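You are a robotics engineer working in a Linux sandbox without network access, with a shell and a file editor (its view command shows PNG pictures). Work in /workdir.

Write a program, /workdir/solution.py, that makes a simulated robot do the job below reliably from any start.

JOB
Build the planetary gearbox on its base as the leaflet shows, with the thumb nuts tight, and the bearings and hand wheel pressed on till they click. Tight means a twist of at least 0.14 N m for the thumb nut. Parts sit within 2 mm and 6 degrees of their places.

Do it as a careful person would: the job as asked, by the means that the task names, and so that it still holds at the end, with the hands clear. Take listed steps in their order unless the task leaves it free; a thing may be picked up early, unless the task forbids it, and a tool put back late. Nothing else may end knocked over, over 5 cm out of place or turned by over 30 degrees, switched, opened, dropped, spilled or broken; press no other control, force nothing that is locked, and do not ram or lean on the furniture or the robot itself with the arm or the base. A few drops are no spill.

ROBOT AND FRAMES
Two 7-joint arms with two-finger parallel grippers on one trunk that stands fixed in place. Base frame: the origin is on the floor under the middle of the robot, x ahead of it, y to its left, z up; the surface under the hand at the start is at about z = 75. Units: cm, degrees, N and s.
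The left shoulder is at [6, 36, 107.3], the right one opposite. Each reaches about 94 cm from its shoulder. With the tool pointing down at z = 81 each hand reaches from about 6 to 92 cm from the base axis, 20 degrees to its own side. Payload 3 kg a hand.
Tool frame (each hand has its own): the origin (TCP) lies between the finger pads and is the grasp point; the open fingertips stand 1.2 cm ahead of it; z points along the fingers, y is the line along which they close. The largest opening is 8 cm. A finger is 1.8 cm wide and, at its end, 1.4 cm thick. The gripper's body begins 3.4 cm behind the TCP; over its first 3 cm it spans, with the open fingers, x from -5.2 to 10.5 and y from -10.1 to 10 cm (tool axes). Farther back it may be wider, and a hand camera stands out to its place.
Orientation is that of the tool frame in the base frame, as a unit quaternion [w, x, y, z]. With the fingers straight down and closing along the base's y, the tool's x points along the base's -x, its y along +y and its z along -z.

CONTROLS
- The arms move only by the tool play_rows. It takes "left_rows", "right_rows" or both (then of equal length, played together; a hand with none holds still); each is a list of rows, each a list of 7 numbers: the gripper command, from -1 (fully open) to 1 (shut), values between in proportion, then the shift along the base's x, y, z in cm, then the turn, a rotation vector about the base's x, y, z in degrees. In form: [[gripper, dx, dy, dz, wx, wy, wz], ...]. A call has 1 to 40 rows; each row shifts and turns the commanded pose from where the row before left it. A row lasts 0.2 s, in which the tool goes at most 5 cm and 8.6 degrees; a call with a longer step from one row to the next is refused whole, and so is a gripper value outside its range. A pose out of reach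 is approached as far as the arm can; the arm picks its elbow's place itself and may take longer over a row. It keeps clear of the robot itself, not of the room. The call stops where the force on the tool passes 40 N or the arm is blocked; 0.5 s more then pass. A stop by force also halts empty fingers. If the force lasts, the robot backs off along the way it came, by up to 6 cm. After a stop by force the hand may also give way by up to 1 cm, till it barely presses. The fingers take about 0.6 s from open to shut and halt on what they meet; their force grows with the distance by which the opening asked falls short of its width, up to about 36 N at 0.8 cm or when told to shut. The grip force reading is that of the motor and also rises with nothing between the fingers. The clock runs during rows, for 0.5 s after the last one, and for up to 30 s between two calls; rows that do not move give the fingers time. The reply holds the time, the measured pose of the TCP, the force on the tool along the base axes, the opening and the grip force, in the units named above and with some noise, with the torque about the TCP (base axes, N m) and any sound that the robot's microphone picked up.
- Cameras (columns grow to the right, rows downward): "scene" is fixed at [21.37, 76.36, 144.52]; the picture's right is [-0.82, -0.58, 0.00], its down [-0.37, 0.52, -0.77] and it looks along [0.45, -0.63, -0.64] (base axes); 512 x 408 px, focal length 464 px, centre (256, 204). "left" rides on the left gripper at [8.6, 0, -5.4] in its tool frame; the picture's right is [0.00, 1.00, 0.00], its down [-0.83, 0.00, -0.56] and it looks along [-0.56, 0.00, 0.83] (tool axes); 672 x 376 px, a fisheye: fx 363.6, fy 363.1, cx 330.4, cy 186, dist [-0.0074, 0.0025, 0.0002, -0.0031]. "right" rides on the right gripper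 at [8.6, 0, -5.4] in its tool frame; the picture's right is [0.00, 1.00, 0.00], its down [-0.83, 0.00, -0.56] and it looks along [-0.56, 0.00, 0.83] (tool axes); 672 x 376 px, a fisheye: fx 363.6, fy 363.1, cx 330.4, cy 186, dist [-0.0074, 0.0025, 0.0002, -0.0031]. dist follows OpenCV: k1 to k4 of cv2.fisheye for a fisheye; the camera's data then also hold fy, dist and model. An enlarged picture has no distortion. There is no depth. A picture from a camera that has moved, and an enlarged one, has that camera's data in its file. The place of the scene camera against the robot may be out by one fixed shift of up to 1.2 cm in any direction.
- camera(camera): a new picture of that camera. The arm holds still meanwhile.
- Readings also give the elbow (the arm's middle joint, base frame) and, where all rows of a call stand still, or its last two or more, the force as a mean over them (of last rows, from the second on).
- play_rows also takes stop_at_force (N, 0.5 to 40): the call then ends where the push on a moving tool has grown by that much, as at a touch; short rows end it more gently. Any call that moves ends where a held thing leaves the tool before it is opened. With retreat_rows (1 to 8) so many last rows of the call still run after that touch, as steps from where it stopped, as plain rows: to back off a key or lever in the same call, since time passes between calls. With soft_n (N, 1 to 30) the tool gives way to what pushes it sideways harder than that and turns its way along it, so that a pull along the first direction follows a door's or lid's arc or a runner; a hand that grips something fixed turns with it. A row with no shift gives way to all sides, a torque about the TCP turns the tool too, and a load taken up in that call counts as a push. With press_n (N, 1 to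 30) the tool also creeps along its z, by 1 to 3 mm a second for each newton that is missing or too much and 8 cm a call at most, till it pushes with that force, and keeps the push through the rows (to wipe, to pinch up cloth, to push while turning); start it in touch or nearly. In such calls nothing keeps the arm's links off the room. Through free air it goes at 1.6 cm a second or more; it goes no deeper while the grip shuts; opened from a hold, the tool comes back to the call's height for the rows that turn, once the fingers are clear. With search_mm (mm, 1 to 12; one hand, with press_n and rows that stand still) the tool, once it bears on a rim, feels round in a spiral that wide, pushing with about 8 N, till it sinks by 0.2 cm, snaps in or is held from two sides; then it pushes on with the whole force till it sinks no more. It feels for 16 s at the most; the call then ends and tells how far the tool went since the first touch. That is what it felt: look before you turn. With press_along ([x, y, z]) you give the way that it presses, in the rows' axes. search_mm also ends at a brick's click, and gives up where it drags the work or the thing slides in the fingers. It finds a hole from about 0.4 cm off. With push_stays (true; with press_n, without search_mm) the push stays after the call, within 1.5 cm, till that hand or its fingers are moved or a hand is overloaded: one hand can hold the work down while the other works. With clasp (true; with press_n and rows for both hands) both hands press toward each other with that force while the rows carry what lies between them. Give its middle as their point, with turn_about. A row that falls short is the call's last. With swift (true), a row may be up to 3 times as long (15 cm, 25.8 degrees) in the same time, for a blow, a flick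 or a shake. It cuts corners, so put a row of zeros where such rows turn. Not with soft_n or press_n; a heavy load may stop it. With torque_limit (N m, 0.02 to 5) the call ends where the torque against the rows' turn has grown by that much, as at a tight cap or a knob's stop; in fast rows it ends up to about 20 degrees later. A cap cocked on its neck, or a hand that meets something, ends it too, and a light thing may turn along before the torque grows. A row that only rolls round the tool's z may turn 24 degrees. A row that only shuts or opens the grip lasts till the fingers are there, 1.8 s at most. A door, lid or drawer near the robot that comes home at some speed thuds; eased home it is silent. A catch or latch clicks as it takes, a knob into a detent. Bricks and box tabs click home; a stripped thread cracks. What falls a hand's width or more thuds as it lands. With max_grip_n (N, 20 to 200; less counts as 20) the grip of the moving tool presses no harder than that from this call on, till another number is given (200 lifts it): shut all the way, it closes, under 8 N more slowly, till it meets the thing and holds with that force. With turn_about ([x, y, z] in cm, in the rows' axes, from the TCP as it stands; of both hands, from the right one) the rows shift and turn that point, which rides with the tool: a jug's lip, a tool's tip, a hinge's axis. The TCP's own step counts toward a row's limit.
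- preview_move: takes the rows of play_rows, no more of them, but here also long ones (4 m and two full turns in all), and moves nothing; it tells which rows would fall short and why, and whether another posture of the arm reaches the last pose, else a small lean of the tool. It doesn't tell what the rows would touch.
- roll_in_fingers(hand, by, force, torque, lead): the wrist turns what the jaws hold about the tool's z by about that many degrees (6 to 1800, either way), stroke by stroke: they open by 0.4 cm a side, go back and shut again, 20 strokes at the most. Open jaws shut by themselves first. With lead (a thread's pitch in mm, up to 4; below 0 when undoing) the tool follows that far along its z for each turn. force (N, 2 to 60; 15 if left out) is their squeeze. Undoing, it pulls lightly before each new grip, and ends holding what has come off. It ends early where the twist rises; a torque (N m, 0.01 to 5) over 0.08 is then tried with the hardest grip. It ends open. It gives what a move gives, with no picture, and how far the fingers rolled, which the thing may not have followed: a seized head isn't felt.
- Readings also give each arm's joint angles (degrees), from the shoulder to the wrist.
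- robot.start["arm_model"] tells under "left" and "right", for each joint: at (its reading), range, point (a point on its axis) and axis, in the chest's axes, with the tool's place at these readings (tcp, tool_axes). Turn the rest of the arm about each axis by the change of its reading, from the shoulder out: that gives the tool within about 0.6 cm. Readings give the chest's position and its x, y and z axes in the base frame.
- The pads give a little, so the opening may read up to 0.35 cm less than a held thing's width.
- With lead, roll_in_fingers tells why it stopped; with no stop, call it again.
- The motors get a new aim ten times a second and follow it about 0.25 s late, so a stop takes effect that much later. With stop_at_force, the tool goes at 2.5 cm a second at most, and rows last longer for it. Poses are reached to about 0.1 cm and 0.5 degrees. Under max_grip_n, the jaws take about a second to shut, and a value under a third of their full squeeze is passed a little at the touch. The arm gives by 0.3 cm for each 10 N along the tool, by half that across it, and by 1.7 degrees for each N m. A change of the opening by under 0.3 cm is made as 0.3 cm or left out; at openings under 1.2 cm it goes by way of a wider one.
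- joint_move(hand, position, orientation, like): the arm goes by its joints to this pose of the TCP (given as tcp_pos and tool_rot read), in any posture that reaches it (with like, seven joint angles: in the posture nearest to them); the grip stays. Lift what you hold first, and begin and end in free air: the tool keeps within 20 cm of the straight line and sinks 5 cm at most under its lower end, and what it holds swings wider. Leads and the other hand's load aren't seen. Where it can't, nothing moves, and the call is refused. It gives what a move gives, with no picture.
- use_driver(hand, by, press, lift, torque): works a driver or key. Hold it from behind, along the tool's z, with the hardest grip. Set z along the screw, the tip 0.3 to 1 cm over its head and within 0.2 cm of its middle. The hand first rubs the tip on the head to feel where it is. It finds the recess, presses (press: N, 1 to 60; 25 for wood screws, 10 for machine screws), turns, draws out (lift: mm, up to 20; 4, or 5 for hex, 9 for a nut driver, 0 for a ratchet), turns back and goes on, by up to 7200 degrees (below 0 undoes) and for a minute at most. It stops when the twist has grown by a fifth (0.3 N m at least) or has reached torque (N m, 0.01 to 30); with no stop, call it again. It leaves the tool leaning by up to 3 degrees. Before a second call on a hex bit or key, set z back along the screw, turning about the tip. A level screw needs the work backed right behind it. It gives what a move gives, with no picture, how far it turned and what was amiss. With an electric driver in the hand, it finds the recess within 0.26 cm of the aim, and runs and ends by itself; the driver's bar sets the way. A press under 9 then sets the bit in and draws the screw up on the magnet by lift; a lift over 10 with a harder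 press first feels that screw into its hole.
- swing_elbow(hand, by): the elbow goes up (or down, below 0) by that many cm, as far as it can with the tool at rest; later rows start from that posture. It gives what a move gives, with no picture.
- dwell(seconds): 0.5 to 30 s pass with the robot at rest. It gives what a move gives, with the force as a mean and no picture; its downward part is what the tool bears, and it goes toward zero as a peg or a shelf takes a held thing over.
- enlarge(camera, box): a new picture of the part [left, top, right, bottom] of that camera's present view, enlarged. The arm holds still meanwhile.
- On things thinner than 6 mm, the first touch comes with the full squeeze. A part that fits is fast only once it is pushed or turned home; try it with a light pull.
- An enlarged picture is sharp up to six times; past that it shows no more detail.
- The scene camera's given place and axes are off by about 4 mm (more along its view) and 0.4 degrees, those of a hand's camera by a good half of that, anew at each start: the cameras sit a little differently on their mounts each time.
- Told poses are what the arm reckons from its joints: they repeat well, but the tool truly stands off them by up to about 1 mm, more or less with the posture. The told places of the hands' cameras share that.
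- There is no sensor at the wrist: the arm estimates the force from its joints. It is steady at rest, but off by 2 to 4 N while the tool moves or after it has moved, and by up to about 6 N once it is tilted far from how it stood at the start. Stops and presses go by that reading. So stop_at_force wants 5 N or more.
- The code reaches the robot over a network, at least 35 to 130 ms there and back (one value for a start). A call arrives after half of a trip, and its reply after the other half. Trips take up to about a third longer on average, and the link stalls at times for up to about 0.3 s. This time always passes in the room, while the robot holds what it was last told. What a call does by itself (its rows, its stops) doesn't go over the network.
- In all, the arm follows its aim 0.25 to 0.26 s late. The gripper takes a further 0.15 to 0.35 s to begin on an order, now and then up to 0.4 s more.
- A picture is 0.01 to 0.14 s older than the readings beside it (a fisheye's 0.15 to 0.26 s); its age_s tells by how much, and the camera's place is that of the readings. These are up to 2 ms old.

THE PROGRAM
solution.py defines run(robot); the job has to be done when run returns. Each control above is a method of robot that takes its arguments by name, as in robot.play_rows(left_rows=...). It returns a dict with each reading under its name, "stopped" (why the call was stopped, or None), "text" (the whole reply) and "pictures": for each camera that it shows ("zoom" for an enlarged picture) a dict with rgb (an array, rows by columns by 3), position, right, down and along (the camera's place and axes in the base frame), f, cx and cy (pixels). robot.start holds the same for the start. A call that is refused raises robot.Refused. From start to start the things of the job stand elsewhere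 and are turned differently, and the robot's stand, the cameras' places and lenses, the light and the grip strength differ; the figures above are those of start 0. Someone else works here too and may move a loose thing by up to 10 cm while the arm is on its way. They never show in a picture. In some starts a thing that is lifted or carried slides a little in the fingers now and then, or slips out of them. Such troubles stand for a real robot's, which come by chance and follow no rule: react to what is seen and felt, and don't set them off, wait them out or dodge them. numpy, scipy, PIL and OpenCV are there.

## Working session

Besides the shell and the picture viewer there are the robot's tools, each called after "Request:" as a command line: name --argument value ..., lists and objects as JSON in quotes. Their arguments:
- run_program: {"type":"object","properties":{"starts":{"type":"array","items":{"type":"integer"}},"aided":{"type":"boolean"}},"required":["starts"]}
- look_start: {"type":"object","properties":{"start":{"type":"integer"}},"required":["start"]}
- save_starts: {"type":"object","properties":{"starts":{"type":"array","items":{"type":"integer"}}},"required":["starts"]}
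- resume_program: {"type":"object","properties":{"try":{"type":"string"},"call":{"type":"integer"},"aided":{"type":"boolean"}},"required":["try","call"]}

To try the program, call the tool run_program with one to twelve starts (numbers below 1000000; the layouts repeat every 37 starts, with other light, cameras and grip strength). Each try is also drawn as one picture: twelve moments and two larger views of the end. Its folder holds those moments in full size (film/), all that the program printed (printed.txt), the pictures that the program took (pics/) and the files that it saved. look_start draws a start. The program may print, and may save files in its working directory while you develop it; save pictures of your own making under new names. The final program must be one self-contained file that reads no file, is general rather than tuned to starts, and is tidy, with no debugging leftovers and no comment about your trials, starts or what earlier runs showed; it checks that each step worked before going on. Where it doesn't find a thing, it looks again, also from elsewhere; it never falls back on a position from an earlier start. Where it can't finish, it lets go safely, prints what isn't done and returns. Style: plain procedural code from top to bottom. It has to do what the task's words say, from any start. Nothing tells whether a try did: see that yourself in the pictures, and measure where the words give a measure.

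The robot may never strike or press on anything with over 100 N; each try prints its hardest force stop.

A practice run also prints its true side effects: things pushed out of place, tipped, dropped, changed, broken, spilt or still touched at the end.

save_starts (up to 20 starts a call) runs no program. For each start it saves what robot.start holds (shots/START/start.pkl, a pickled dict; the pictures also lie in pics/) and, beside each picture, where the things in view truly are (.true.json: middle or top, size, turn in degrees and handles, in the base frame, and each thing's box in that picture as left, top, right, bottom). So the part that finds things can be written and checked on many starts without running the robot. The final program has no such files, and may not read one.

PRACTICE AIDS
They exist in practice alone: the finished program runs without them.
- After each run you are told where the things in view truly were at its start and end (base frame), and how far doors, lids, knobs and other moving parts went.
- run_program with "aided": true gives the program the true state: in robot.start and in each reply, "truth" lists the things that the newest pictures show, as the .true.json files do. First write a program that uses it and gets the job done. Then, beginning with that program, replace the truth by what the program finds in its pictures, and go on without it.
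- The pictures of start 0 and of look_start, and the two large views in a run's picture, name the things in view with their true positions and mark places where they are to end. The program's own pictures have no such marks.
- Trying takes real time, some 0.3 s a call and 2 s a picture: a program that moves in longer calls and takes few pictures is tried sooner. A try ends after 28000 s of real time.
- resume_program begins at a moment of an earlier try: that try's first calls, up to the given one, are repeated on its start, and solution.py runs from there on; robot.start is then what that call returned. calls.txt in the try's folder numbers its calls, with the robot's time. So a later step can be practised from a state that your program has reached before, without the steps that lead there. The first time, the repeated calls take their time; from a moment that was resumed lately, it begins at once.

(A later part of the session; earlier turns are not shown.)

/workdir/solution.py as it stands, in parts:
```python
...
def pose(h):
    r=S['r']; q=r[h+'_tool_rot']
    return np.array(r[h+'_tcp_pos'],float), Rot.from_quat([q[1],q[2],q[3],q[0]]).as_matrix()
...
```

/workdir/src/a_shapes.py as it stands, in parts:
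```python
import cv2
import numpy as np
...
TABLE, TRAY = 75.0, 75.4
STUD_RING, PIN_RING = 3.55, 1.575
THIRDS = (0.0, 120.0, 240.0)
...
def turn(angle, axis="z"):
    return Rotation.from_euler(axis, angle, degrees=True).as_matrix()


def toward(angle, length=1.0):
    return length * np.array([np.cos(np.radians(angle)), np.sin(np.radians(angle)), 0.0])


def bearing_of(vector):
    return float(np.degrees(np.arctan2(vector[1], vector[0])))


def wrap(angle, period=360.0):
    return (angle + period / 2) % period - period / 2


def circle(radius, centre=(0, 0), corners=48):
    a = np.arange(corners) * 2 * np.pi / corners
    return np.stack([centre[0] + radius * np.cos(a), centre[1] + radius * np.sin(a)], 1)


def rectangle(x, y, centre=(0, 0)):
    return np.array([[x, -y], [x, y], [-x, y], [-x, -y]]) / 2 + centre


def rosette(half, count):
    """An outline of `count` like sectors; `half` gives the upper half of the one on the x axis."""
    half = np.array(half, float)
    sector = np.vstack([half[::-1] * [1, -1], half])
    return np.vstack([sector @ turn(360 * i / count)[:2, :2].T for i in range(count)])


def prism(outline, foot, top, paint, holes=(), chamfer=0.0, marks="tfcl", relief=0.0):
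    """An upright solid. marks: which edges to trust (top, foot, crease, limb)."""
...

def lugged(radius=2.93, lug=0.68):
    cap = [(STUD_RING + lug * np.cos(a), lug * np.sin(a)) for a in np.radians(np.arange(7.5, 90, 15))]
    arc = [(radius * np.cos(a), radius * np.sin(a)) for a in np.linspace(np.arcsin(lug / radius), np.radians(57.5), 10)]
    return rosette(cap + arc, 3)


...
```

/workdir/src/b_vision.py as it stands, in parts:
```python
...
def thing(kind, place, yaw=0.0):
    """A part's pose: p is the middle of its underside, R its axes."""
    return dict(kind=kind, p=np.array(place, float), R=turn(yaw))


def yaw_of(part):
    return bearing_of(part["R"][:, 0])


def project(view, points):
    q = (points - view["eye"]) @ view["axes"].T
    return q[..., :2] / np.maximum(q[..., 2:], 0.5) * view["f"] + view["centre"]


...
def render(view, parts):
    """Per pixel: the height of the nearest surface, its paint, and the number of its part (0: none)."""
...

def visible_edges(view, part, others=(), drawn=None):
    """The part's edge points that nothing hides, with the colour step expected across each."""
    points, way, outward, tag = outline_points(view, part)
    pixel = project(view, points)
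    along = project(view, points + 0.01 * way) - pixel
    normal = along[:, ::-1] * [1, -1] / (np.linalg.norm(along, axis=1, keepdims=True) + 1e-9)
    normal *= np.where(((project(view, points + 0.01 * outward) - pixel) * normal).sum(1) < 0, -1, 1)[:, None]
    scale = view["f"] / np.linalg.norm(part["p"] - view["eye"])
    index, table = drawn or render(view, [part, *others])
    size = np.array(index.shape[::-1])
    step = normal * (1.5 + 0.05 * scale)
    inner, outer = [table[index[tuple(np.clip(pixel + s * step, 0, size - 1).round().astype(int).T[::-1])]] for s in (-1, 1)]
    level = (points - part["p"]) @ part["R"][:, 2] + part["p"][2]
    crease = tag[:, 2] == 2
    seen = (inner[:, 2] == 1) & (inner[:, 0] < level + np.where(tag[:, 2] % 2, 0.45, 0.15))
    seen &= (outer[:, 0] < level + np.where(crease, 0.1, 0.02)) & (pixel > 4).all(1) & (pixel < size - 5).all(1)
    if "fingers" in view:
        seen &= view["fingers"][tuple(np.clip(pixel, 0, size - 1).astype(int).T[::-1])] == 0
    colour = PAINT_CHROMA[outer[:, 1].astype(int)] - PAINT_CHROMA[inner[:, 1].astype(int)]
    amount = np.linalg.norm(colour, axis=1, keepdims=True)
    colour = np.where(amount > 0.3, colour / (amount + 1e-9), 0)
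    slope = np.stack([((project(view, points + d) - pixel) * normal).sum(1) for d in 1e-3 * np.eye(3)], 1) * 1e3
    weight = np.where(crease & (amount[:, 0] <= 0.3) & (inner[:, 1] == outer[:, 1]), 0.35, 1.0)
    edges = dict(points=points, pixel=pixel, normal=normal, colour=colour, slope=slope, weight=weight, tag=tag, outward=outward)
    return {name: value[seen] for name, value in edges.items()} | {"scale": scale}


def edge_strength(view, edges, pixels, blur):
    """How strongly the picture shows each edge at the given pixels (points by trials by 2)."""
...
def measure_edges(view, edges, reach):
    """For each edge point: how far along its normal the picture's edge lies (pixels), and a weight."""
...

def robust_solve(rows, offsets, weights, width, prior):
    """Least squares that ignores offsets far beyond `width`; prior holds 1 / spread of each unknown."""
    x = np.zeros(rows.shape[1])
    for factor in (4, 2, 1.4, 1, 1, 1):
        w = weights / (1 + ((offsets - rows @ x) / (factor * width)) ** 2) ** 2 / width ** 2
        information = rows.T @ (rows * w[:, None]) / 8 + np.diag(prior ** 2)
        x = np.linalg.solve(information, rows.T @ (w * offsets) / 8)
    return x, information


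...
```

Request:
run_program --starts '[0]' --aided true

```text
start 0: the program ran to its end; ended at 181 s after 117 calls; force stops 1, the hardest at 40 N; side effects: none; picture: runs/006_start0/film.png
truly, at the start (base frame, cm): gearbox base middle [81.6, 14.0, 79.4], turned -20.0 degrees; output carrier middle [74.4, 32.2, 76.9], turned -97.0 degrees; upper carrier middle [74.4, -2.4, 76.4], turned 73.0 degrees; planet gear middle [65.3, 39.2, 76.0], turned -97.0 degrees; planet gear middle [64.8, 34.8, 76.0], turned -80.0 degrees; planet gear middle [64.3, 30.3, 76.0], turned -63.0 degrees; ring gear middle [75.4, 42.6, 76.0], turned -97.0 degrees; planet gear middle [66.0, 2.0, 76.0], turned -90.0 degrees; planet gear middle [66.0, -2.5, 76.0], turned -73.0 degrees; planet gear middle [66.0, -7.0, 76.0], turned -56.0 degrees; ring gear middle [75.7, -11.5, 76.0], turned -90.0 degrees; sun gear middle [65.8, 43.7, 76.5], turned -97.0 degrees; input gear middle [66.0, -11.5, 77.5], turned -90.0 degrees; spacer ring middle [76.6, 53.1, 76.0], turned -97.0 degrees; gearbox cover middle [75.7, -22.0, 75.9], turned -90.0 degrees; large bearing middle [66.4, 48.2, 75.8], turned -97.0 degrees
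truly, at the end (base frame, cm): gearbox base middle [73.8, 13.0, 79.4], turned -36.0 degrees; output carrier middle [74.4, 32.2, 76.9], turned -97.0 degrees; upper carrier middle [74.4, -2.4, 76.4], turned 73.0 degrees; planet gear middle [65.3, 39.2, 76.0], turned -97.0 degrees; planet gear middle [64.8, 34.8, 76.0], turned -80.0 degrees; planet gear middle [64.3, 30.3, 76.0], turned -63.0 degrees; ring gear middle [75.4, 42.6, 76.0], turned -97.0 degrees; planet gear middle [66.0, 2.0, 76.0], turned -90.0 degrees; planet gear middle [66.0, -2.5, 76.0], turned -73.0 degrees; planet gear middle [66.0, -7.0, 76.0], turned -56.0 degrees; ring gear middle [75.7, -11.5, 76.0], turned -90.0 degrees; sun gear middle [65.8, 43.7, 76.5], turned -97.0 degrees; input gear middle [66.0, -11.5, 77.5], turned -90.0 degrees; spacer ring middle [76.6, 53.1, 76.0], turned -97.0 degrees; gearbox cover middle [75.7, -22.0, 75.9], turned -90.0 degrees; large bearing middle [66.4, 48.2, 75.8], turned -97.0 degrees
stopped in row 15 (left hand): the force on the tool changed by as much as was asked; the commanded pose now lies on the row's line, as far along as the tool got
inside tilt=14 s=0 [81.69, 13.97, 79.34] [0.12, -0.089, 0.989, 0.011] F [-3.5, 1.0, 3.7] M [-0.38, 0.08, -0.07] w 2.96 stopped in row 15 (left hand): the force on the tool changed by as much as was asked; the commanded pose now lies on the row's line, as far along as the tool got t 154.3
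stopped stopped in row 16 (left hand): the force on the tool changed by as much as was asked; the commanded pose now lies on the row's line, as far along as the tool got
inside tilt=17 s=0 [81.68, 13.97, 79.29] [0.146, -0.089, 0.985, 0.013] F [-1.6, 0.9, 0.4] M [-0.12, -0.15, 0.0] w 2.96 stopped in row 16 (left hand): the force on the tool changed by as much as was asked; the commanded pose now lies on the row's line, as far along as the tool got t 162.4
stud grip [78.14, 13.38, 81.9] [0.002, -0.085, 0.996, -0.001] F [-0.9, -0.9, 1.0] M [0.17, -0.27, 0.09] w 0.58 None t 169.0
time_s: 169.0
left_tcp_pos: [78.14, 13.38, 81.9]
left_tool_rot: [0.002, -0.085, 0.996, -0.001]
left_wrist_force: [-0.9, -0.9, 1.0]
left_mean force: [-0.74, -1.0, 1.06]
left_moment: [0.17, -0.27, 0.09]
left_gripper_width: 0.58
left_grip_force: 36.2
left_joint angles: [16.6, 55.7, 1.2, 70.0, -1.2, 54.1, 27.8]
left_elbow: [35.42, 27.01, 118.29]
right_tcp_pos: [61.94, -24.57, 105.87]
right_tool_rot: [0.0, 0.0, 1.0, 0.0]
right_wrist_force: [-0.1, 0.2, -0.6]
right_mean force: [-0.14, 0.28, -0.65]
right_moment: [0.05, 0.14, 0.07]
right_gripper_width: 7.99
right_grip_force: 0.0
right_joint angles: [6.9, 4.6, 4.8, 114.7, -0.5, 60.7, 11.9]
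right_elbow: [16.59, -33.99, 138.08]
left joints allow a turn about the tool's z of: [260.0, -100.0]
chest position: [0.01, 0.01, 107.29]
chest axes: [[1.0, 0.0, 0.0], [0.0, 1.0, 0.0], [0.0, 0.0, 1.0]]
stops so far: 1, the hardest at 40 N
pull [76.15, 13.43, 81.89] [0.001, -0.085, 0.996, -0.001] F [3.1, -0.2, 0.1] M [0.16, 0.02, -0.1] w 0.58 None t 170.4
pull [74.12, 13.4, 81.91] [0.001, -0.086, 0.996, -0.001] F [-0.3, 0.2, -2.2] M [0.0, 0.09, 0.02] w 0.58 None t 172.5
pull [72.18, 13.42, 81.89] [-0.001, -0.086, 0.996, 0.0] F [-1.2, -0.4, -1.6] M [0.13, -0.09, -0.02] w 0.58 None t 173.9
pull [70.16, 13.36, 81.88] [-0.002, -0.086, 0.996, 0.0] F [1.1, 0.4, -5.5] M [0.04, 0.17, 0.12] w 0.58 None t 175.3
dwell [70.16, 13.35, 81.89] [-0.002, -0.086, 0.996, 0.0] F [-0.6, 0.1, -4.9] M [0.02, 0.22, 0.08] w 0.58 None t 176.4
```

```bash
cd /workdir; grep -v "^stopped stopped" runs/006_start0/printed.txt | sed 's/: the force on the tool changed.*tool got//' | cut -c1-260 | head -75
```

```text
go [70.06, 13.98, 89.91] [-0.002, -0.09, 0.996, -0.001] F [-0.1, -1.4, -1.3] M [0.16, 0.01, -0.1] w 7.99 None t 2.0
dwell [69.99, 14.0, 89.99] [-0.001, -0.087, 0.996, 0.0] F [0.8, -0.3, -0.7] M [0.02, 0.14, -0.11] w 7.99 None t 3.1
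dwell [69.99, 14.0, 89.99] [-0.001, -0.087, 0.996, 0.0] F [0.8, -0.2, -0.6] M [0.01, 0.15, -0.1] w 7.99 None t 4.2
[0, 0, 0] [69.99, 14.0, 89.99] [-0.001, -0.087, 0.996, 0.0] F [0.8, -0.1, -0.7] M [0.0, 0.14, -0.11] w 7.99 None t 5.2
[0.02, 0, 0] [69.99, 14.0, 89.99] [-0.001, -0.087, 0.996, 0.0] F [0.7, -0.2, -0.7] M [0.01, 0.13, -0.11] w 7.99 None t 6.2
[0.02, 0, 0] [69.99, 14.0, 89.99] [-0.001, -0.087, 0.996, 0.0] F [0.9, -0.2, -0.7] M [0.0, 0.14, -0.1] w 7.99 None t 7.2
[0.02, 0, 0] [69.99, 14.0, 89.99] [-0.001, -0.087, 0.996, 0.0] F [0.9, -0.2, -0.7] M [0.01, 0.15, -0.1] w 7.99 None t 8.2
[-0.02, 0, 0] [69.99, 14.0, 89.99] [-0.001, -0.087, 0.996, 0.0] F [0.8, -0.1, -0.6] M [0.0, 0.14, -0.1] w 7.99 None t 9.2
[-0.02, 0, 0] [69.99, 14.0, 89.99] [-0.001, -0.087, 0.996, 0.0] F [0.8, -0.2, -0.8] M [0.01, 0.14, -0.1] w 7.99 None t 10.2
[0, 0.05, 0] [69.99, 14.0, 89.99] [-0.001, -0.087, 0.996, 0.0] F [0.8, -0.2, -0.6] M [0.01, 0.15, -0.11] w 7.99 None t 11.2
[0, -0.05, 0] [69.99, 14.0, 89.99] [-0.001, -0.087, 0.996, 0.0] F [0.9, -0.4, -0.7] M [0.03, 0.14, -0.11] w 7.99 None t 12.2
[0, 0, -0.05] [69.99, 14.0, 89.99] [-0.001, -0.087, 0.996, 0.0] F [0.9, -0.2, -0.6] M [0.01, 0.15, -0.1] w 7.99 None t 13.2
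[0, 0, 0.05] [69.99, 14.0, 89.99] [-0.001, -0.087, 0.996, 0.0] F [0.7, -0.3, -0.7] M [0.02, 0.12, -0.11] w 7.99 None t 14.2
[0, 0, -2] [70.01, 14.01, 87.96] [-0.002, -0.087, 0.996, 0.0] F [0.0, 0.9, 0.0] M [-0.12, 0.14, 0.02] w 7.99 None t 15.2
[0, 0, 2] [70.0, 14.0, 89.96] [-0.001, -0.087, 0.996, 0.0] F [1.8, -0.6, 1.4] M [0.13, 0.33, -0.22] w 7.99 None t 16.2
[3, 0, 0] [73.01, 13.97, 89.92] [-0.002, -0.087, 0.996, 0.0] F [-0.9, 1.8, 0.7] M [-0.12, 0.0, -0.03] w 7.99 None t 17.2
[-3, 0, 0] [70.0, 13.96, 89.96] [-0.001, -0.088, 0.996, 0.0] F [0.4, -0.1, 1.3] M [0.05, 0.14, 0.03] w 7.99 None t 18.2
[0, 3, 0] [70.03, 16.99, 89.94] [-0.001, -0.087, 0.996, 0.0] F [-0.7, 0.0, 1.8] M [-0.08, 0.03, 0.03] w 7.99 None t 19.2
[0, -3, 0] [70.02, 13.92, 90.01] [-0.001, -0.087, 0.996, 0.0] F [-0.7, -0.4, 1.7] M [0.01, -0.09, -0.12] w 7.99 None t 20.2
rot [70.03, 13.99, 90.01] [-0.001, -0.087, 0.996, 0.0] F [-0.4, -0.1, 1.2] M [-0.04, -0.09, -0.13] w 7.99 None t 21.2
rot [70.03, 13.99, 90.01] [-0.001, -0.092, 0.996, 0.0] F [-0.5, 0.4, 1.5] M [-0.04, -0.04, -0.09] w 7.99 None t 22.2
rot [70.03, 13.99, 90.01] [-0.001, -0.096, 0.995, 0.0] F [0.0, 0.8, 0.7] M [-0.11, 0.04, -0.03] w 7.99 None t 23.2
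rot [70.03, 14.0, 90.01] [-0.001, -0.092, 0.996, 0.0] F [-0.2, 1.6, -0.1] M [-0.19, 0.0, 0.03] w 7.99 None t 24.2
rot [70.03, 14.0, 90.01] [-0.001, -0.092, 0.996, 0.0] F [-0.2, 1.5, -0.1] M [-0.19, -0.01, 0.02] w 7.99 None t 25.2
outside s=0 [78.21, 13.32, 80.48] [-0.001, -0.087, 0.996, 0.0] F [0.2, 0.3, 1.2] M [-0.04, 0.2, 0.01] w 7.99 stopped in row 10 (left hand) t 30.4
time_s: 30.4
left_tcp_pos: [78.21, 13.32, 80.48]
left_tool_rot: [-0.001, -0.087, 0.996, 0.0]
left_wrist_force: [0.2, 0.3, 1.2]
left_moment: [-0.04, 0.2, 0.01]
left_gripper_width: 7.99
left_grip_force: 0.0
left_joint angles: [15.1, 57.6, 3.4, 68.8, -3.4, 53.7, 29.0]
left_elbow: [35.89, 27.4, 117.3]
right_tcp_pos: [61.94, -24.57, 105.87]
right_tool_rot: [0.0, 0.0, 1.0, 0.0]
right_wrist_force: [-0.8, -0.4, -0.5]
right_moment: [0.11, 0.0, -0.01]
right_gripper_width: 7.99
right_grip_force: 0.1
right_joint angles: [6.9, 4.6, 4.8, 114.7, -0.5, 60.7, 11.9]
right_elbow: [16.59, -33.99, 138.08]
left joints allow a turn about the tool's z of: [260.0, -100.0]
chest position: [0.01, 0.01, 107.29]
chest axes: [[1.0, 0.0, 0.0], [0.0, 1.0, 0.0], [0.0, 0.0, 1.0]]
stopped in row 10 (left hand)
outside s=1.6 [76.58, 13.06, 80.48] [-0.001, -0.089, 0.996, -0.002] F [-0.4, 0.7, 1.8] M [-0.25, -0.03, -0.02] w 7.99 stopped in row 10 (left hand): the force on the tool passed its limit at 40 N (the readings are from after the stop); the commanded pose is no
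outside s=1.9 [76.17, 13.04, 80.22] [0.003, -0.084, 0.996, 0.0] F [0.6, -1.9, 1.3] M [0.09, 0.0, -0.06] w 7.99 stopped in row 11 (left hand) t 41.6
outside s=2.1 [76.03, 13.0, 79.81] [-0.001, -0.089, 0.996, -0.002] F [-0.2, -0.6, 0.4] M [-0.08, 0.04, 0.01] w 7.99 stopped in row 13 (left hand) t 47.9
outside s=2.3 [75.8, 13.01, 77.41] [0.001, -0.088, 0.996, 0.003] F [-0.7, 0.2, 0.4] M [-0.09, -0.17, 0.09] w 7.99 None t 56.1
outside s=2.5 [75.68, 12.96, 77.41] [-0.001, -0.088, 0.996, -0.004] F [-1.4, -1.7, -0.9] M [0.11, -0.09, 0.15] w 7.99 None t 64.5
outside s=3.0 [75.19, 12.91, 79.38] [0.002, -0.09, 0.996, 0.001] F [1.1, -1.0, 0.5] M [-0.1, 0.12, 0.12] w 7.99 stopped in row 18 (left hand) t 71.8
inside tilt=0 s=0 [81.73, 14.0, 80.42] [0.0, -0.089, 0.996, 0.001] F [-1.7, 0.4, 0.1] M [-0.1, -0.03, -0.08] w 2.96 stopped in row 11 (left hand) t 82.0
inside tilt=0 s=0.5 [81.11, 13.91, 78.11] [0.0, -0.086, 0.996, -0.001] F [-0.7, 0.5, 0.5] M [0.01, -0.18, 0.15] w 2.96 stopped in row 22 (left hand) t 91.5
inside tilt=0 s=0.7 [81.0, 13.86, 78.11] [0.0, -0.091, 0.996, -0.001] F [-2.7, 1.6, 1.7] M [-0.19, -0.22, -0.02] w 2.96 stopped in row 23 (left hand) t 101.1
inside tilt=0 s=0.9 [80.74, 13.74, 78.13] [0.0, -0.086, 0.996, -0.001] F [-0.4, 2.2, 1.5] M [-0.33, -0.06, 0.1] w 2.96 stopped in row 23 (left hand) t 110.5
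inside tilt=0 s=1.1 [80.63, 13.76, 78.13] [0.001, -0.09, 0.996, 0.0] F [0.2, 0.3, 0.3] M [0.02, 0.14, 0.14] w 2.96 stopped in row 23 (left hand) t 119.8
inside tilt=0 s=1.3 [80.34, 13.76, 78.13] [0.0, -0.09, 0.996, 0.003] F [-0.5, 0.5, 3.0] M [0.06, 0.04, 0.03] w 2.96 stopped in row 23 (left hand) t 129.1
inside tilt=8 s=0 [81.61, 13.97, 78.22] [0.07, -0.085, 0.994, 0.004] F [-1.6, 0.8, 1.3] M [-0.17, -0.12, 0.06] w 2.96 stopped in row 21 (left hand) t 138.4
inside tilt=11 s=0 [81.65, 13.96, 79.36] [0.095, -0.089, 0.991, 0.008] F [-0.7, -0.5, 1.4] M [0.12, 0.0, 0.2] w 2.96 stopped in row 16 (left hand) t 146.3
inside tilt=14 s=0 [81.69, 13.97, 79.34] [0.12, -0.089, 0.989, 0.011] F [-3.5, 1.0, 3.7] M [-0.38, 0.08, -0.07] w 2.96 stopped in row 15 (left hand) t 154.3
inside tilt=17 s=0 [81.68, 13.97, 79.29] [0.146, -0.089, 0.985, 0.013] F [-1.6, 0.9, 0.4] M [-0.12, -0.15, 0.0] w 2.96 stopped in row 16 (left hand) t 162.4
stud grip [78.14, 13.38, 81.9] [0.002, -0.085, 0.996, -0.001] F [-0.9, -0.9, 1.0] M [0.17, -0.27, 0.09] w 0.58 None t 169.0
time_s: 169.0
left_tcp_pos: [78.14, 13.38, 81.9]
left_tool_rot: [0.002, -0.085, 0.996, -0.001]
left_wrist_force: [-0.9, -0.9, 1.0]
left_mean force: [-0.74, -1.0, 1.06]
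left_moment: [0.17, -0.27, 0.09]
left_gripper_width: 0.58
left_grip_force: 36.2
left_joint angles: [16.6, 55.7, 1.2, 70.0, -1.2, 54.1, 27.8]
left_elbow: [35.42, 27.01, 118.29]
right_tcp_pos: [61.94, -24.57, 105.87]
right_tool_rot: [0.0, 0.0, 1.0, 0.0]
```

```bash
cd /workdir; python3 - <<'E'
s=open('src/a_shapes.py').read()
s=s[:s.index('def lugged')].replace('3.55, 1.575','3.6, 1.62')
s+='''def lugged(radius=2.98, lug=0.7):
    cap = [(STUD_RING + lug * np.cos(a), lug * np.sin(a)) for a in np.radians(np.arange(7.5, 90, 15))]
    arc = [(radius * np.cos(a), radius * np.sin(a)) for a in np.linspace(np.arcsin(lug / radius), np.radians(57.5), 10)]
    return rosette(cap + arc, 3)


def posts(ring, radius, foot, top, paint, chamfer=0.0, marks="tl"):
    return [prism(circle(radius, toward(a, ring), 24), foot, top, paint, (), chamfer, marks) for a in THIRDS]


GEAR = rosette([(0.95, 0.058), (0.869, 0.098), (0.788, 0.131), (0.707, 0.138), (0.607, 0.13), (0.592, 0.18)], 9)
RING_TEETH = rosette([(2.625, 0.07), (2.495, 0.118), (2.36, 0.17), (2.3, 0.19)], 27)
LUG_HOLES = [circle(0.325, toward(a, STUD_RING), 24) for a in THIRDS]
SHAPES = {
    "base": [prism(rectangle(10.95, 11.95), 0, 0.8, "steel", (), 0.04, "tc"),
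             prism(lugged(), 0.8, 1.38, "black", marks="tfl"),
             prism(circle(2.4), 1.38, 1.9, "black", [circle(1.52)], 0.03, "tcl"),
             *posts(STUD_RING, 0.69, 0.8, 3.3, "black", marks="tfl"), *posts(STUD_RING, 0.293, 3.3, 8.87, "steel", 0.1)],
    "bearing": [prism(circle(1.5), 0, 0.9, "steel", [circle(1.257)], 0.03, "tfc", 0.03),
                prism(circle(0.782), 0, 0.9, "steel", [circle(0.495)], 0.03, "tc"),
                prism(circle(1.257), 0, 0.85, "black", [circle(0.782)], marks="")],
    "output carrier": [prism(circle(0.48), 0, 0.8, "white", marks=""),
                       prism(circle(2.25, corners=64), 0.8, 1.79, "white", (), 0.06),
                       *posts(PIN_RING, 0.25, 1.79, 2.88, "steel", 0.08)],
    "upper carrier": [prism(circle(2.25, corners=64), 0, 1.02, "green", [rectangle(0.94, 0.94)], 0.1, relief=0.04),
                      *posts(PIN_RING, 0.25, 1.02, 2.08, "steel", 0.08)],
    "planet": [prism(GEAR, 0, 1.21, "yellow", [circle(0.262, corners=24)], 0.11, relief=0.04)],
    "sun gear": [prism(GEAR, 0, 1.27, "orange", (), 0.1, relief=0.04),
                 prism(rectangle(0.89, 0.89), 1.27, 2.28, "orange", (), 0.11)],
    "input gear": [prism(GEAR, 0, 1.2, "red", (), 0.1, relief=0.04),
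                   prism(circle(0.48), 1.2, 4.1, "red", (), 0.1, "tl")],
    "ring gear": [prism(lugged(), 0, 1.2, "blue", [RING_TEETH] + LUG_HOLES, 0.1, relief=0.04)],
    "spacer ring": [prism(lugged(), 0, 1.12, "white", [circle(2.626, corners=64)] + LUG_HOLES, 0.07, relief=0.04)],
    "cover": [prism(lugged(), 0, 1.02, "teal", [circle(1.51)] + LUG_HOLES, 0.1, relief=0.04),
              prism(circle(1.51), 0, 0.46, "teal", [circle(0.64)], marks="t")],
    "thumb nut": [prism(circle(1.067), 0, 1.4, "black", [circle(0.473)], 0.03, "tfl"),
                  prism(circle(0.473), 0, 1.4, "brass", [circle(0.33)], marks="tc")],
    "hand wheel": [prism(circle(1.48), 0, 1.77, "purple", (), 0.03)],
    "finger": [prism(rectangle(1.9, 1.5, (0, 0.71)), -0.03, 1.9, "black", marks=""),
               prism(rectangle(2.1, 2.2, (0, 1.35)), 1.9, 3.0, "black", marks=""),
               prism(rectangle(2.3, 2.2, (0, 2.1)), 3.0, 4.6, "white", marks="")],
}
SYMMETRY = {"base": 360, "output carrier": 120, "upper carrier": 360, "planet": 40, "sun gear": 360, "input gear": 40,
            "ring gear": 120, "spacer ring": 120, "cover": 120}
'''
open('src/a_shapes.py','w').write(s)
s=open('src/b_vision.py').read()
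s=s[:s.index('def robust_solve')]
s=s.replace('''    if "fingers" in view:
        seen &= view["fingers"][tuple(np.clip(pixel, 0, size - 1).astype(int).T[::-1])] == 0
''','').replace('def visible_edges(view, part, others=(), drawn=None):','def visible_edges(view, part, others=()):').replace('drawn or render(view, [part, *others])','render(view, [part, *others, *view.get("fingers", ())])')
s+='''def robust_solve(rows, offsets, weights, width, spread, drift):
    """Least squares that ignores offsets far beyond `width`; the unknowns stay about `spread` from -drift."""
    x = np.zeros(rows.shape[1])
    stiffness = 1 / np.array(spread, float) ** 2
    for factor in (4, 2, 1.4, 1, 1, 1):
        w = weights / (1 + ((offsets - rows @ x) / (factor * width)) ** 2) ** 2 / width ** 2 / 8
        x = np.linalg.solve(rows.T @ (rows * w[:, None]) + np.diag(stiffness), rows.T @ (w * offsets) - stiffness * drift)
    return x


def pose_rows(edges, part):
    return np.hstack([edges["slope"], np.cross(edges["points"] - part["p"], edges["slope"]) * np.pi / 180])


def moved(part, step):
    return part | dict(p=part["p"] + step[:3], R=Rotation.from_rotvec(step[3:], degrees=True).as_matrix() @ part["R"])


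def fit(view, part, others=(), rise=0.01, tilt=0.01, reach=0.15):
    """Draws the part's model onto the picture's edges. Its score is the share of edges that were found."""
    drift = np.zeros(6)
    for reach in (reach, reach * 0.7, 0.08, 0.06, 0.05):
        edges = visible_edges(view, part, others)
        if len(edges["pixel"]) < 15:
            return part | dict(score=0.0)
        offsets, weights = measure_edges(view, edges, reach)
        rows, offsets = pose_rows(edges, part) / edges["scale"], offsets / edges["scale"]
        width = max(reach / 3, 0.8 / edges["scale"])
        step = robust_solve(rows, offsets, weights, width, [1, 1, rise, tilt, tilt, 20 if part["kind"] in SYMMETRY else 0.01], drift)
        part, drift = moved(part, step), drift + step
    near = np.abs(offsets - rows @ step) < max(0.03, 1.2 / edges["scale"])
    return part | dict(score=float((np.minimum(2 * weights, edges["weight"]) * near).sum() / edges["weight"].sum()))


def search(view, part, others=(), span=0.6, turns=(0,), step=0.08):
    """The part's best place on a level grid round its present one, at the best of the given turns."""
    line = np.arange(-int(span / step), int(span / step) + 1) * step
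    shifts = np.array([(x, y, 0) for x in line for y in line])
    best = part | dict(score=0.0)
    for angle in turns:
        trial = part | dict(R=turn(angle) @ part["R"])
        edges = visible_edges(view, trial, others)
        if len(edges["pixel"]) < 15:
            continue
        blur = float(np.clip(round(0.5 * step * edges["scale"]), 1, 6))
        chosen = np.linspace(0, len(edges["pixel"]) - 1, 220).astype(int)
        edges = {name: value[chosen] for name, value in edges.items() if name != "scale"}
        strength = edge_strength(view, edges, project(view, edges["points"][:, None] + shifts), blur)
        scores = edges["weight"] @ np.tanh(np.maximum(strength, 0) / 0.3) / edges["weight"].sum()
        if scores.max() > best["score"]:
            best = trial | dict(p=part["p"] + shifts[scores.argmax()], score=float(scores.max()))
    return best
'''
open('src/b_vision.py','w').write(s)
E
cat > src/c_arm.py <<'E'


DOWN = np.diag([-1.0, 1.0, -1.0])
UP = np.array([0.0, 0.0, 1.0])
TIP = 1.2


def note(job, reply):
    job.now.update(reply)
    if "click" in reply["text"].lower():
        job.clicks += 1
    return reply


def tool_axes(yaw, lean=0.0):
    """Fingers down; at yaw 0 the camera is on the robot's side, and a lean above 0 is toward the camera."""
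    return turn(yaw) @ turn(-lean, "y") @ DOWN


def tool_pose(job, hand):
    w, x, y, z = job.now[hand + "_tool_rot"]
    return np.array(job.now[hand + "_tcp_pos"], float), Rotation.from_quat([x, y, z, w]).as_matrix()


def resume_aim(job, hand):
    """Takes the commanded pose to be the measured one, as it is after a stop."""
    arm = job.arms[hand]
    arm.p, arm.R = tool_pose(job, hand)
    arm.yaw += wrap(bearing_of(arm.R[:, 1]) - 90 - arm.yaw)
    arm.lean = float(np.degrees(np.arcsin(arm.R[:, 2] @ toward(arm.yaw))))


def rest(job, seconds=0.5):
    return note(job, job.robot.dwell(seconds=seconds))


def play(job, hand, steps, **options):
    arm = job.arms[hand]
    rows = [[arm.jaws, *map(float, step)] for step in steps]
    return note(job, job.robot.play_rows(**{hand + "_rows": rows}, **options))


def glide(job, hand, place, yaw=None, lean=None, pace=4.0, **options):
    """A straight move, `pace` cm a row. Tells whether it got to its end."""
    arm = job.arms[hand]
    start = np.array([*arm.p, arm.yaw, arm.lean])
    end = np.array([*place, arm.yaw if yaw is None else yaw, arm.lean if lean is None else lean])
    count = int(np.ceil(max(np.linalg.norm((end - start)[:3]) / pace, np.linalg.norm((end - start)[3:]) / 7.5, 1)))
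    share = np.ones(count) if count < 3 or pace < 1 else np.array([0.3, 0.7, *np.ones(count - 1), 0.7, 0.3])
    steps = []
    for point in start + np.outer(np.cumsum(share) / share.sum(), end - start):
        axes = tool_axes(*point[3:])
        steps.append([*(point[:3] - arm.p), *Rotation.from_matrix(axes @ arm.R.T).as_rotvec(degrees=True)])
        arm.p, arm.R, arm.yaw, arm.lean = point[:3], axes, point[3], point[4]
    for i in range(0, len(steps), 40):
        reply = play(job, hand, steps[i:i + 40], **options)
        if reply["stopped"] or "out of reach" in reply["text"]:
            rest(job)
            resume_aim(job, hand)
            return False
    return True


def set_jaws(job, hand, opening, **options):
    job.arms[hand].jaws = float(np.clip(1 - opening / 4, -1, 1))
    play(job, hand, np.zeros((3, 6)), **options)
    return job.now[hand + "_gripper_width"]


def camera_view(job, hand, picture):
    """A picture with its camera's pose, corrected for how the camera sits on its mount."""
    left, _, right = np.linalg.svd(np.array([picture["right"], picture["down"], picture["along"]], float))
    place, axes = tool_pose(job, hand)
    width = job.now[hand + "_gripper_width"]
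    fingers = [dict(kind="finger", p=place + axes @ [0, side * width / 2, TIP], R=axes @ np.diag([-side, side, -1.0]))
               for side in (1, -1)]
    view = dict(rgb=picture["rgb"], told=(np.array(picture["position"], float), left @ right), f=picture["f"],
                centre=np.array([picture["cx"], picture["cy"]]) - 0.5, gradients={}, fingers=fingers, tool=(place, axes))
    return remounted(view, job.arms[hand].mount)


def remounted(view, mount):
    eye, axes = view["told"]
    return view | dict(eye=eye + mount[:3] @ axes, axes=axes @ Rotation.from_rotvec(mount[3:] @ axes, degrees=True).as_matrix().T)


def look(job, hand, centre, radius):
    """An enlarged picture of what lies within `radius` of `centre`."""
    arm = job.arms[hand]
    place, axes = tool_pose(job, hand)
    ray = arm.lens_axes @ ((centre - place) @ axes - arm.lens_place)
    off_axis = np.hypot(ray[0], ray[1]) + 1e-9
    middle = arm.lens_centre + arm.lens_f * np.arctan2(off_axis, ray[2]) * ray[:2] / off_axis
    half = np.clip(arm.lens_f * np.arctan(radius / np.linalg.norm(ray)), 54, arm.lens_size[1] / 2)
    middle = np.clip(middle, half, arm.lens_size - half)
    reply = job.robot.enlarge(camera=hand, box=[int(v) for v in (*(middle - half), *(middle + half))])
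    return camera_view(job, hand, reply["pictures"]["zoom"])


def new_job(robot):
    job = SimpleNamespace(robot=robot, now=dict(robot.start), arms={}, clicks=0)
    for hand in ("left", "right"):
        picture = robot.start["pictures"][hand]
        place, axes = tool_pose(job, hand)
        job.arms[hand] = SimpleNamespace(
            yaw=0.0, jaws=-1.0, mount=np.zeros(6), lens_place=(picture["position"] - place) @ axes,
            lens_axes=np.array([picture["right"], picture["down"], picture["along"]]) @ axes, lens_f=picture["f"],
            lens_centre=np.array([picture["cx"], picture["cy"]]), lens_size=np.array(picture["rgb"].shape[1::-1]),
            shoulder=np.array(robot.start["chest position"]) + robot.start["arm_model"][hand]["point"][0])
        resume_aim(job, hand)
    return job


def calibrate(views, part, others=()):
    """Finds the camera's mount error from views of one level part. Gives it with the part's pose."""
    x = np.zeros(12 + 3 * len(views))
    spread = [0.3] * 3 + [0.4] * 3 + [2, 2, 0.08, 0.03, 0.03, 10] + [0.02] * (3 * len(views))
    for reach in (0.3, 0.25, 0.2, 0.12, 0.08, 0.06, 0.05):
        rows, offsets, weights = [], [], []
        for i, view in enumerate(views):
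            view = remounted(view, x[:6])
            trial = moved(part, x[6:12] + [*x[12 + 3 * i:15 + 3 * i], 0, 0, 0])
            edges = visible_edges(view, trial, others)
            offset, weight = measure_edges(view, edges, reach)
            block = np.zeros((len(offset), len(x)))
            block[:, :6] = -(pose_rows(edges, dict(p=view["eye"])).reshape(-1, 3) @ view["axes"].T).reshape(-1, 6)
            block[:, 6:12] = pose_rows(edges, trial)
            block[:, 12 + 3 * i:15 + 3 * i] = edges["slope"]
            rows.append(block / edges["scale"])
            offsets.append(offset / edges["scale"])
            weights.append(weight)
        x += robust_solve(np.vstack(rows), np.concatenate(offsets), np.concatenate(weights), reach / 3, spread, x)
    return x[:6], moved(part, x[6:12]), x[12:].reshape(-1, 3)
E
sed -i 's/^import cv2$/from types import SimpleNamespace\n\nimport cv2/' src/a_shapes.py
cat > tools/dbg.py <<'E'


_count=[0]
def show(view,parts,others=(),label=''):
    im=(255*(view['rgb'][:,:,::-1]/255)**0.75).astype(np.uint8).copy()
    for k,part in enumerate(parts):
        e=visible_edges(view,part,[*others,*parts[:k],*parts[k+1:]])
        for p,t in zip(e['pixel'],e['tag']):
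            cv2.circle(im,tuple((p*8).round().astype(int)),8,[(0,0,255),(255,0,255),(255,255,0),(0,255,0)][t[2]],-1,cv2.LINE_AA,3)
    cv2.putText(im,label,(4,660),0,0.6,(0,255,255),2)
    _count[0]+=1
    cv2.imwrite(f'dbg_{_count[0]:03d}.jpg',im,[1,88])
def pp(part):
    return f"{part['kind']} {part['p'].round(3)} yaw {yaw_of(part):.2f} tilt {np.degrees(part['R'][:2,2]).round(2)} s {part.get('score',0):.2f}"
def st(job,tag,h='left'):
    r=job.now; a=job.arms[h]; p,R=tool_pose(job,h)
    print(f"{tag}: p {p} err {(p-a.p).round(2)} rot {Rotation.from_matrix(R@a.R.T).as_rotvec(degrees=True).round(2)} F {r[h+'_wrist_force']} M {r[h+'_moment']} w {r[h+'_gripper_width']} g {r[h+'_grip_force']} t {r['time_s']} {str(r['stopped'])[:90]}")
    extra=[l for l in r['text'].split('\n') if not l.startswith(('left_','right_','chest','time_s','left joints','right joints','stopped in','stops so far'))]
    if extra: print('    >>',extra)
E
cat > tools/e4.py <<'E'
def run(robot):
    job=new_job(robot); h='left'; arm=job.arms[h]
    base=thing('base',[81.6,14,75],70)
    views=[]
    for yaw,z,back in ((-17,93,3),(-95,88,0),(60,88,0),(-17,86.5,0)):
        glide(job,h,base['p']*[1,1,0]-toward(yaw,back)+UP*z,yaw); st(job,'go'); rest(job); st(job,'rest')
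        views.append(look(job,h,base['p']+UP*3.5,7.5))
    arm.mount,base,sh=calibrate(views,base); print(arm.mount.round(3),pp(base),sh.round(3))
    for v in views:
        v=remounted(v,arm.mount); b=fit(v,base,rise=0.3); print(pp(b)); show(v,[b])
    # pull the base
    a=190.2; stud=base['p']+toward(a,3.6)
    set_jaws(job,h,3); glide(job,h,stud+UP*11.5,10.2); glide(job,h,stud+UP*6.5,pace=1.5); set_jaws(job,h,0)
    glide(job,h,arm.p+[-5,0,0],pace=0.8); st(job,'pulled'); set_jaws(job,h,3); glide(job,h,arm.p+UP*6)
    base['p']+=[-5,0,0]
    glide(job,h,base['p']+UP*13,-17); rest(job); v=look(job,h,base['p']+UP*3.5,7.5)
    base=fit(v,search(v,base,span=1.0,turns=np.arange(-16,17,4)),rise=0.2); print(pp(base)); show(v,[base])
    # bearing
    b=thing('bearing',[66.4,48.2,75.4]); set_jaws(job,h,4.2)
    yaw=10;lean=5
    glide(job,h,[66.4,48.2,88],yaw,lean); glide(job,h,[66.4,48.2,82],yaw,lean); rest(job); v=look(job,h,b['p']+UP*0.5,2.5)
    b=search(v,b); print(pp(b)); b2=fit(v,b,rise=0.3); print(pp(b2)); b=fit(v,b); print(pp(b)); show(v,[b])
    tip=b['p']+UP*0.42-toward(yaw,0.3)
    glide(job,h,tip-arm.R[:,2]*TIP+UP*1.2,pace=1.5); glide(job,h,tip-arm.R[:,2]*TIP,pace=0.4); rest(job); st(job,'down')
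    set_jaws(job,h,0); st(job,'grip'); p0,R0=tool_pose(job,h)
    glide(job,h,arm.p+UP*4,pace=1); rest(job); st(job,'lift'); p1,R1=tool_pose(job,h)
    held=b|dict(p=p1+R1@R0.T@(b['p']-p0),R=R1@R0.T@b['R']); print(pp(held))
    v=look(job,h,held['p']+UP*0.5,2.2); held=fit(v,held,rise=0.3,tilt=3); print(pp(held)); show(v,[held])
    grip=((held['p']-p1)@R1,R1.T@held['R']); print('grip',grip)
    a=yaw_of(base)+120; yaw=wrap(a-180); R=tool_axes(yaw,lean)
    seat=base['p']+UP*1.9
    glide(job,h,[arm.p[0],arm.p[1],88]); glide(job,h,(seat-R@grip[0])*[1,1,0]+UP*88,yaw,lean,pace=3)
    glide(job,h,seat-R@grip[0]+UP*4,pace=1.5); rest(job); st(job,'hover')
    p1,R1=tool_pose(job,h); held=held|dict(p=p1+R1@grip[0],R=R1@grip[1])
    v=look(job,h,base['p']+UP*2.5,6.5); base=fit(v,base,[held],rise=0.2); print(pp(base)); h2=fit(v,held,[base],rise=0.3,tilt=3); print(pp(held),pp(h2)); show(v,[base,h2])
    seat=base['p']+UP*1.9
    glide(job,h,seat-R@grip[0]+UP*0.3,pace=0.8); rest(job); st(job,'near')
    v=look(job,h,seat,3); show(v,[])
    for i in range(6):
        ok=glide(job,h,arm.p-UP*0.15,pace=0.05,stop_at_force=8); st(job,'in')
        if not ok: break
    v=look(job,h,seat,3); show(v,[])
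    set_jaws(job,h,3.6); glide(job,h,arm.p+UP*3,pace=1); rest(job)
    v=look(job,h,seat,3); b=fit(v,thing('bearing',seat-UP*0.3),[base],rise=0.3,tilt=3,reach=0.3); print(pp(b)); show(v,[b],[base])
    set_jaws(job,h,0)
    tip=b['p']+UP*0.9-toward(yaw,0.5)
    glide(job,h,tip-arm.R[:,2]*TIP+UP*0.3,pace=0.8)
    for f in (10,20,30):
        play(job,h,np.zeros((8,6)),press_n=f); st(job,f'press {f}')
    print(job.now['text'])
    resume_aim(job,h); glide(job,h,arm.p+UP*4,pace=1); rest(job); st(job,'up')
    v=look(job,h,seat,3); b=fit(v,thing('bearing',seat-UP*0.5),[base],rise=0.3,tilt=3,reach=0.3); print(pp(b)); show(v,[b],[base])
E
cat > tools/mk.sh <<'E'
#!/bin/bash
cd /workdir; cat src/[a-z]_*.py tools/dbg.py "$@" > solution.py; python3 -m py_compile solution.py
E
chmod +x tools/mk.sh; tools/mk.sh tools/e4.py
```

```text
(no output)
```

Request:
run_program --starts '[0]' --aided true

```text
start 0: the program ran to its end; ended at 93 s after 61 calls; force stops 0; side effects: none; picture: runs/007_start0/film.png
truly, at the start (base frame, cm): gearbox base middle [81.6, 14.0, 79.4], turned -20.0 degrees; output carrier middle [74.4, 32.2, 76.9], turned -97.0 degrees; upper carrier middle [74.4, -2.4, 76.4], turned 73.0 degrees; planet gear middle [65.3, 39.2, 76.0], turned -97.0 degrees; planet gear middle [64.8, 34.8, 76.0], turned -80.0 degrees; planet gear middle [64.3, 30.3, 76.0], turned -63.0 degrees; ring gear middle [75.4, 42.6, 76.0], turned -97.0 degrees; planet gear middle [66.0, 2.0, 76.0], turned -90.0 degrees; planet gear middle [66.0, -2.5, 76.0], turned -73.0 degrees; planet gear middle [66.0, -7.0, 76.0], turned -56.0 degrees; ring gear middle [75.7, -11.5, 76.0], turned -90.0 degrees; sun gear middle [65.8, 43.7, 76.5], turned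 -97.0 degrees; input gear middle [66.0, -11.5, 77.5], turned -90.0 degrees; spacer ring middle [76.6, 53.1, 76.0], turned -97.0 degrees; gearbox cover middle [75.7, -22.0, 75.9], turned -90.0 degrees; large bearing middle [66.4, 48.2, 75.8], turned -97.0 degrees
truly, at the end (base frame, cm): gearbox base middle [76.9, 13.5, 79.4], turned -31.0 degrees; output carrier middle [74.5, 32.2, 77.0], turned -97.0 degrees; upper carrier middle [74.4, -2.4, 76.4], turned 73.0 degrees; planet gear middle [65.4, 39.3, 76.0], turned -97.0 degrees; planet gear middle [64.9, 34.8, 76.0], turned -80.0 degrees; planet gear middle [64.4, 30.3, 76.0], turned -63.0 degrees; ring gear middle [75.5, 42.6, 76.0], turned -97.0 degrees; planet gear middle [66.0, 2.0, 76.0], turned -90.0 degrees; planet gear middle [66.0, -2.5, 76.0], turned -73.0 degrees; planet gear middle [66.0, -7.0, 76.0], turned -56.0 degrees; ring gear middle [75.7, -11.5, 76.0], turned -90.0 degrees; sun gear middle [65.9, 43.7, 76.5], turned -97.0 degrees; input gear middle [66.0, -11.5, 77.5], turned -90.0 degrees; spacer ring middle [76.8, 53.1, 76.0], turned -97.0 degrees; gearbox cover middle [75.7, -22.0, 75.9], turned -90.0 degrees; large bearing middle [66.5, 48.6, 75.8], turned -99.0 degrees
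[76.73 13.75 79.4 ] err [0.01 0.11 0.04] rot [0.03 0.18 0.18] F [-0.5, 0.0, -0.8] M [-0.11, 0.03, 0.12] w 0.0 g 26.4 t 66.5 None
in: p [76.73 13.77 79.3 ] err [0.01 0.13 0.09] rot [0.03 0.18 0.18] F [-1.8, -0.1, 0.6] M [-0.09, -0.01, 0.11] w 0.0 g 26.3 t 68.0 None
in: p [76.7  13.74 79.11] err [-0.02  0.1   0.05] rot [0.03 0.18 0.18] F [-0.7, -0.5, 1.1] M [-0.01, 0.07, 0.25] w 0.0 g 26.6 t 69.4 None
in: p [76.73 13.76 78.9 ] err [ 0.01  0.12 -0.01] rot [0.03 0.18 0.18] F [-1.2, -0.4, 1.0] M [0.05, -0.01, 0.26] w 0.0 g 26.6 t 70.8 None
in: p [76.73 13.75 78.81] err [0.01 0.11 0.05] rot [0.03 0.18 0.18] F [-1.0, 0.5, 0.9] M [-0.05, -0.06, 0.13] w 0.0 g 26.1 t 72.2 None
in: p [76.71 13.74 78.6 ] err [-0.01  0.1  -0.01] rot [0.03 0.18 0.18] F [-1.3, 2.2, 1.6] M [-0.25, -0.11, 0.14] w 0.0 g 26.2 t 73.6 None
in: p [76.73 13.74 78.51] err [0.01 0.1  0.05] rot [0.03 0.18 0.18] F [0.3, 3.0, 1.4] M [-0.37, -0.04, 0.06] w 0.0 g 26.3 t 75.0 None
bearing [77.053 13.587 76.591] yaw 0.00 tilt [ 0.35 -0.31] s 0.16
press 10: p [76.58 13.7  78.16] err [ 0.13  0.1  -0.83] rot [0.26 0.18 0.19] F [-3.6, 0.3, 9.7] M [0.26, 0.28, 0.07] w 0.0 g 27.3 t 85.3 None
press 20: p [76.59 13.7  78.15] err [ 0.14  0.1  -0.84] rot [0.49 0.41 0.2 ] F [-10.4, 0.9, 19.0] M [0.38, 0.43, 0.11] w 0.0 g 28.0 t 87.5 None
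press 30: p [76.59 13.69 78.13] err [ 0.14  0.09 -0.86] rot [0.6  0.41 0.32] F [-15.6, 2.4, 29.3] M [0.51, 0.58, 0.14] w 0.0 g 28.5 t 89.7 None
time_s: 89.7
left_tcp_pos: [76.59, 13.69, 78.13]
left_tool_rot: [0.04, 0.005, 0.999, 0.005]
left_wrist_force: [-15.6, 2.4, 29.3]
left_mean force: [-15.08, 2.29, 27.89]
left_moment: [0.51, 0.58, 0.14]
left_gripper_width: 0.0
left_grip_force: 28.5
left_joint angles: [16.9, 54.6, 1.1, 79.6, -4.3, 41.8, 20.0]
left_elbow: [35.2, 27.01, 118.91]
right_tcp_pos: [61.83, -24.58, 105.93]
right_tool_rot: [0.001, 0.0, 1.0, 0.0]
right_wrist_force: [-1.1, 0.1, -0.5]
right_mean force: [-1.1, 0.05, -0.54]
right_moment: [0.05, 0.01, 0.03]
right_gripper_width: 7.99
right_grip_force: 0.1
right_joint angles: [6.9, 4.6, 4.8, 114.7, -0.5, 60.7, 11.9]
right_elbow: [16.59, -33.99, 138.08]
left joints allow a turn about the tool's z of: [250.0, -120.0]
chest position: [-0.11, 0.01, 107.3]
chest axes: [[1.0, 0.0, 0.0011], [0.0, 1.0, 0.0001], [-0.0011, -0.0001, 1.0]]
up: p [76.69 13.75 80.55] err [ 0.1   0.06 -1.58] rot [-0.55 -0.57 -0.05] F [1.2, 0.0, 0.6] M [0.04, 0.22, 0.08] w 0.0 g 28.3 t 92.8 None
bearing [76.581 13.509 76.351] yaw 0.01 tilt [ 1.77 -0.34] s 0.31
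```

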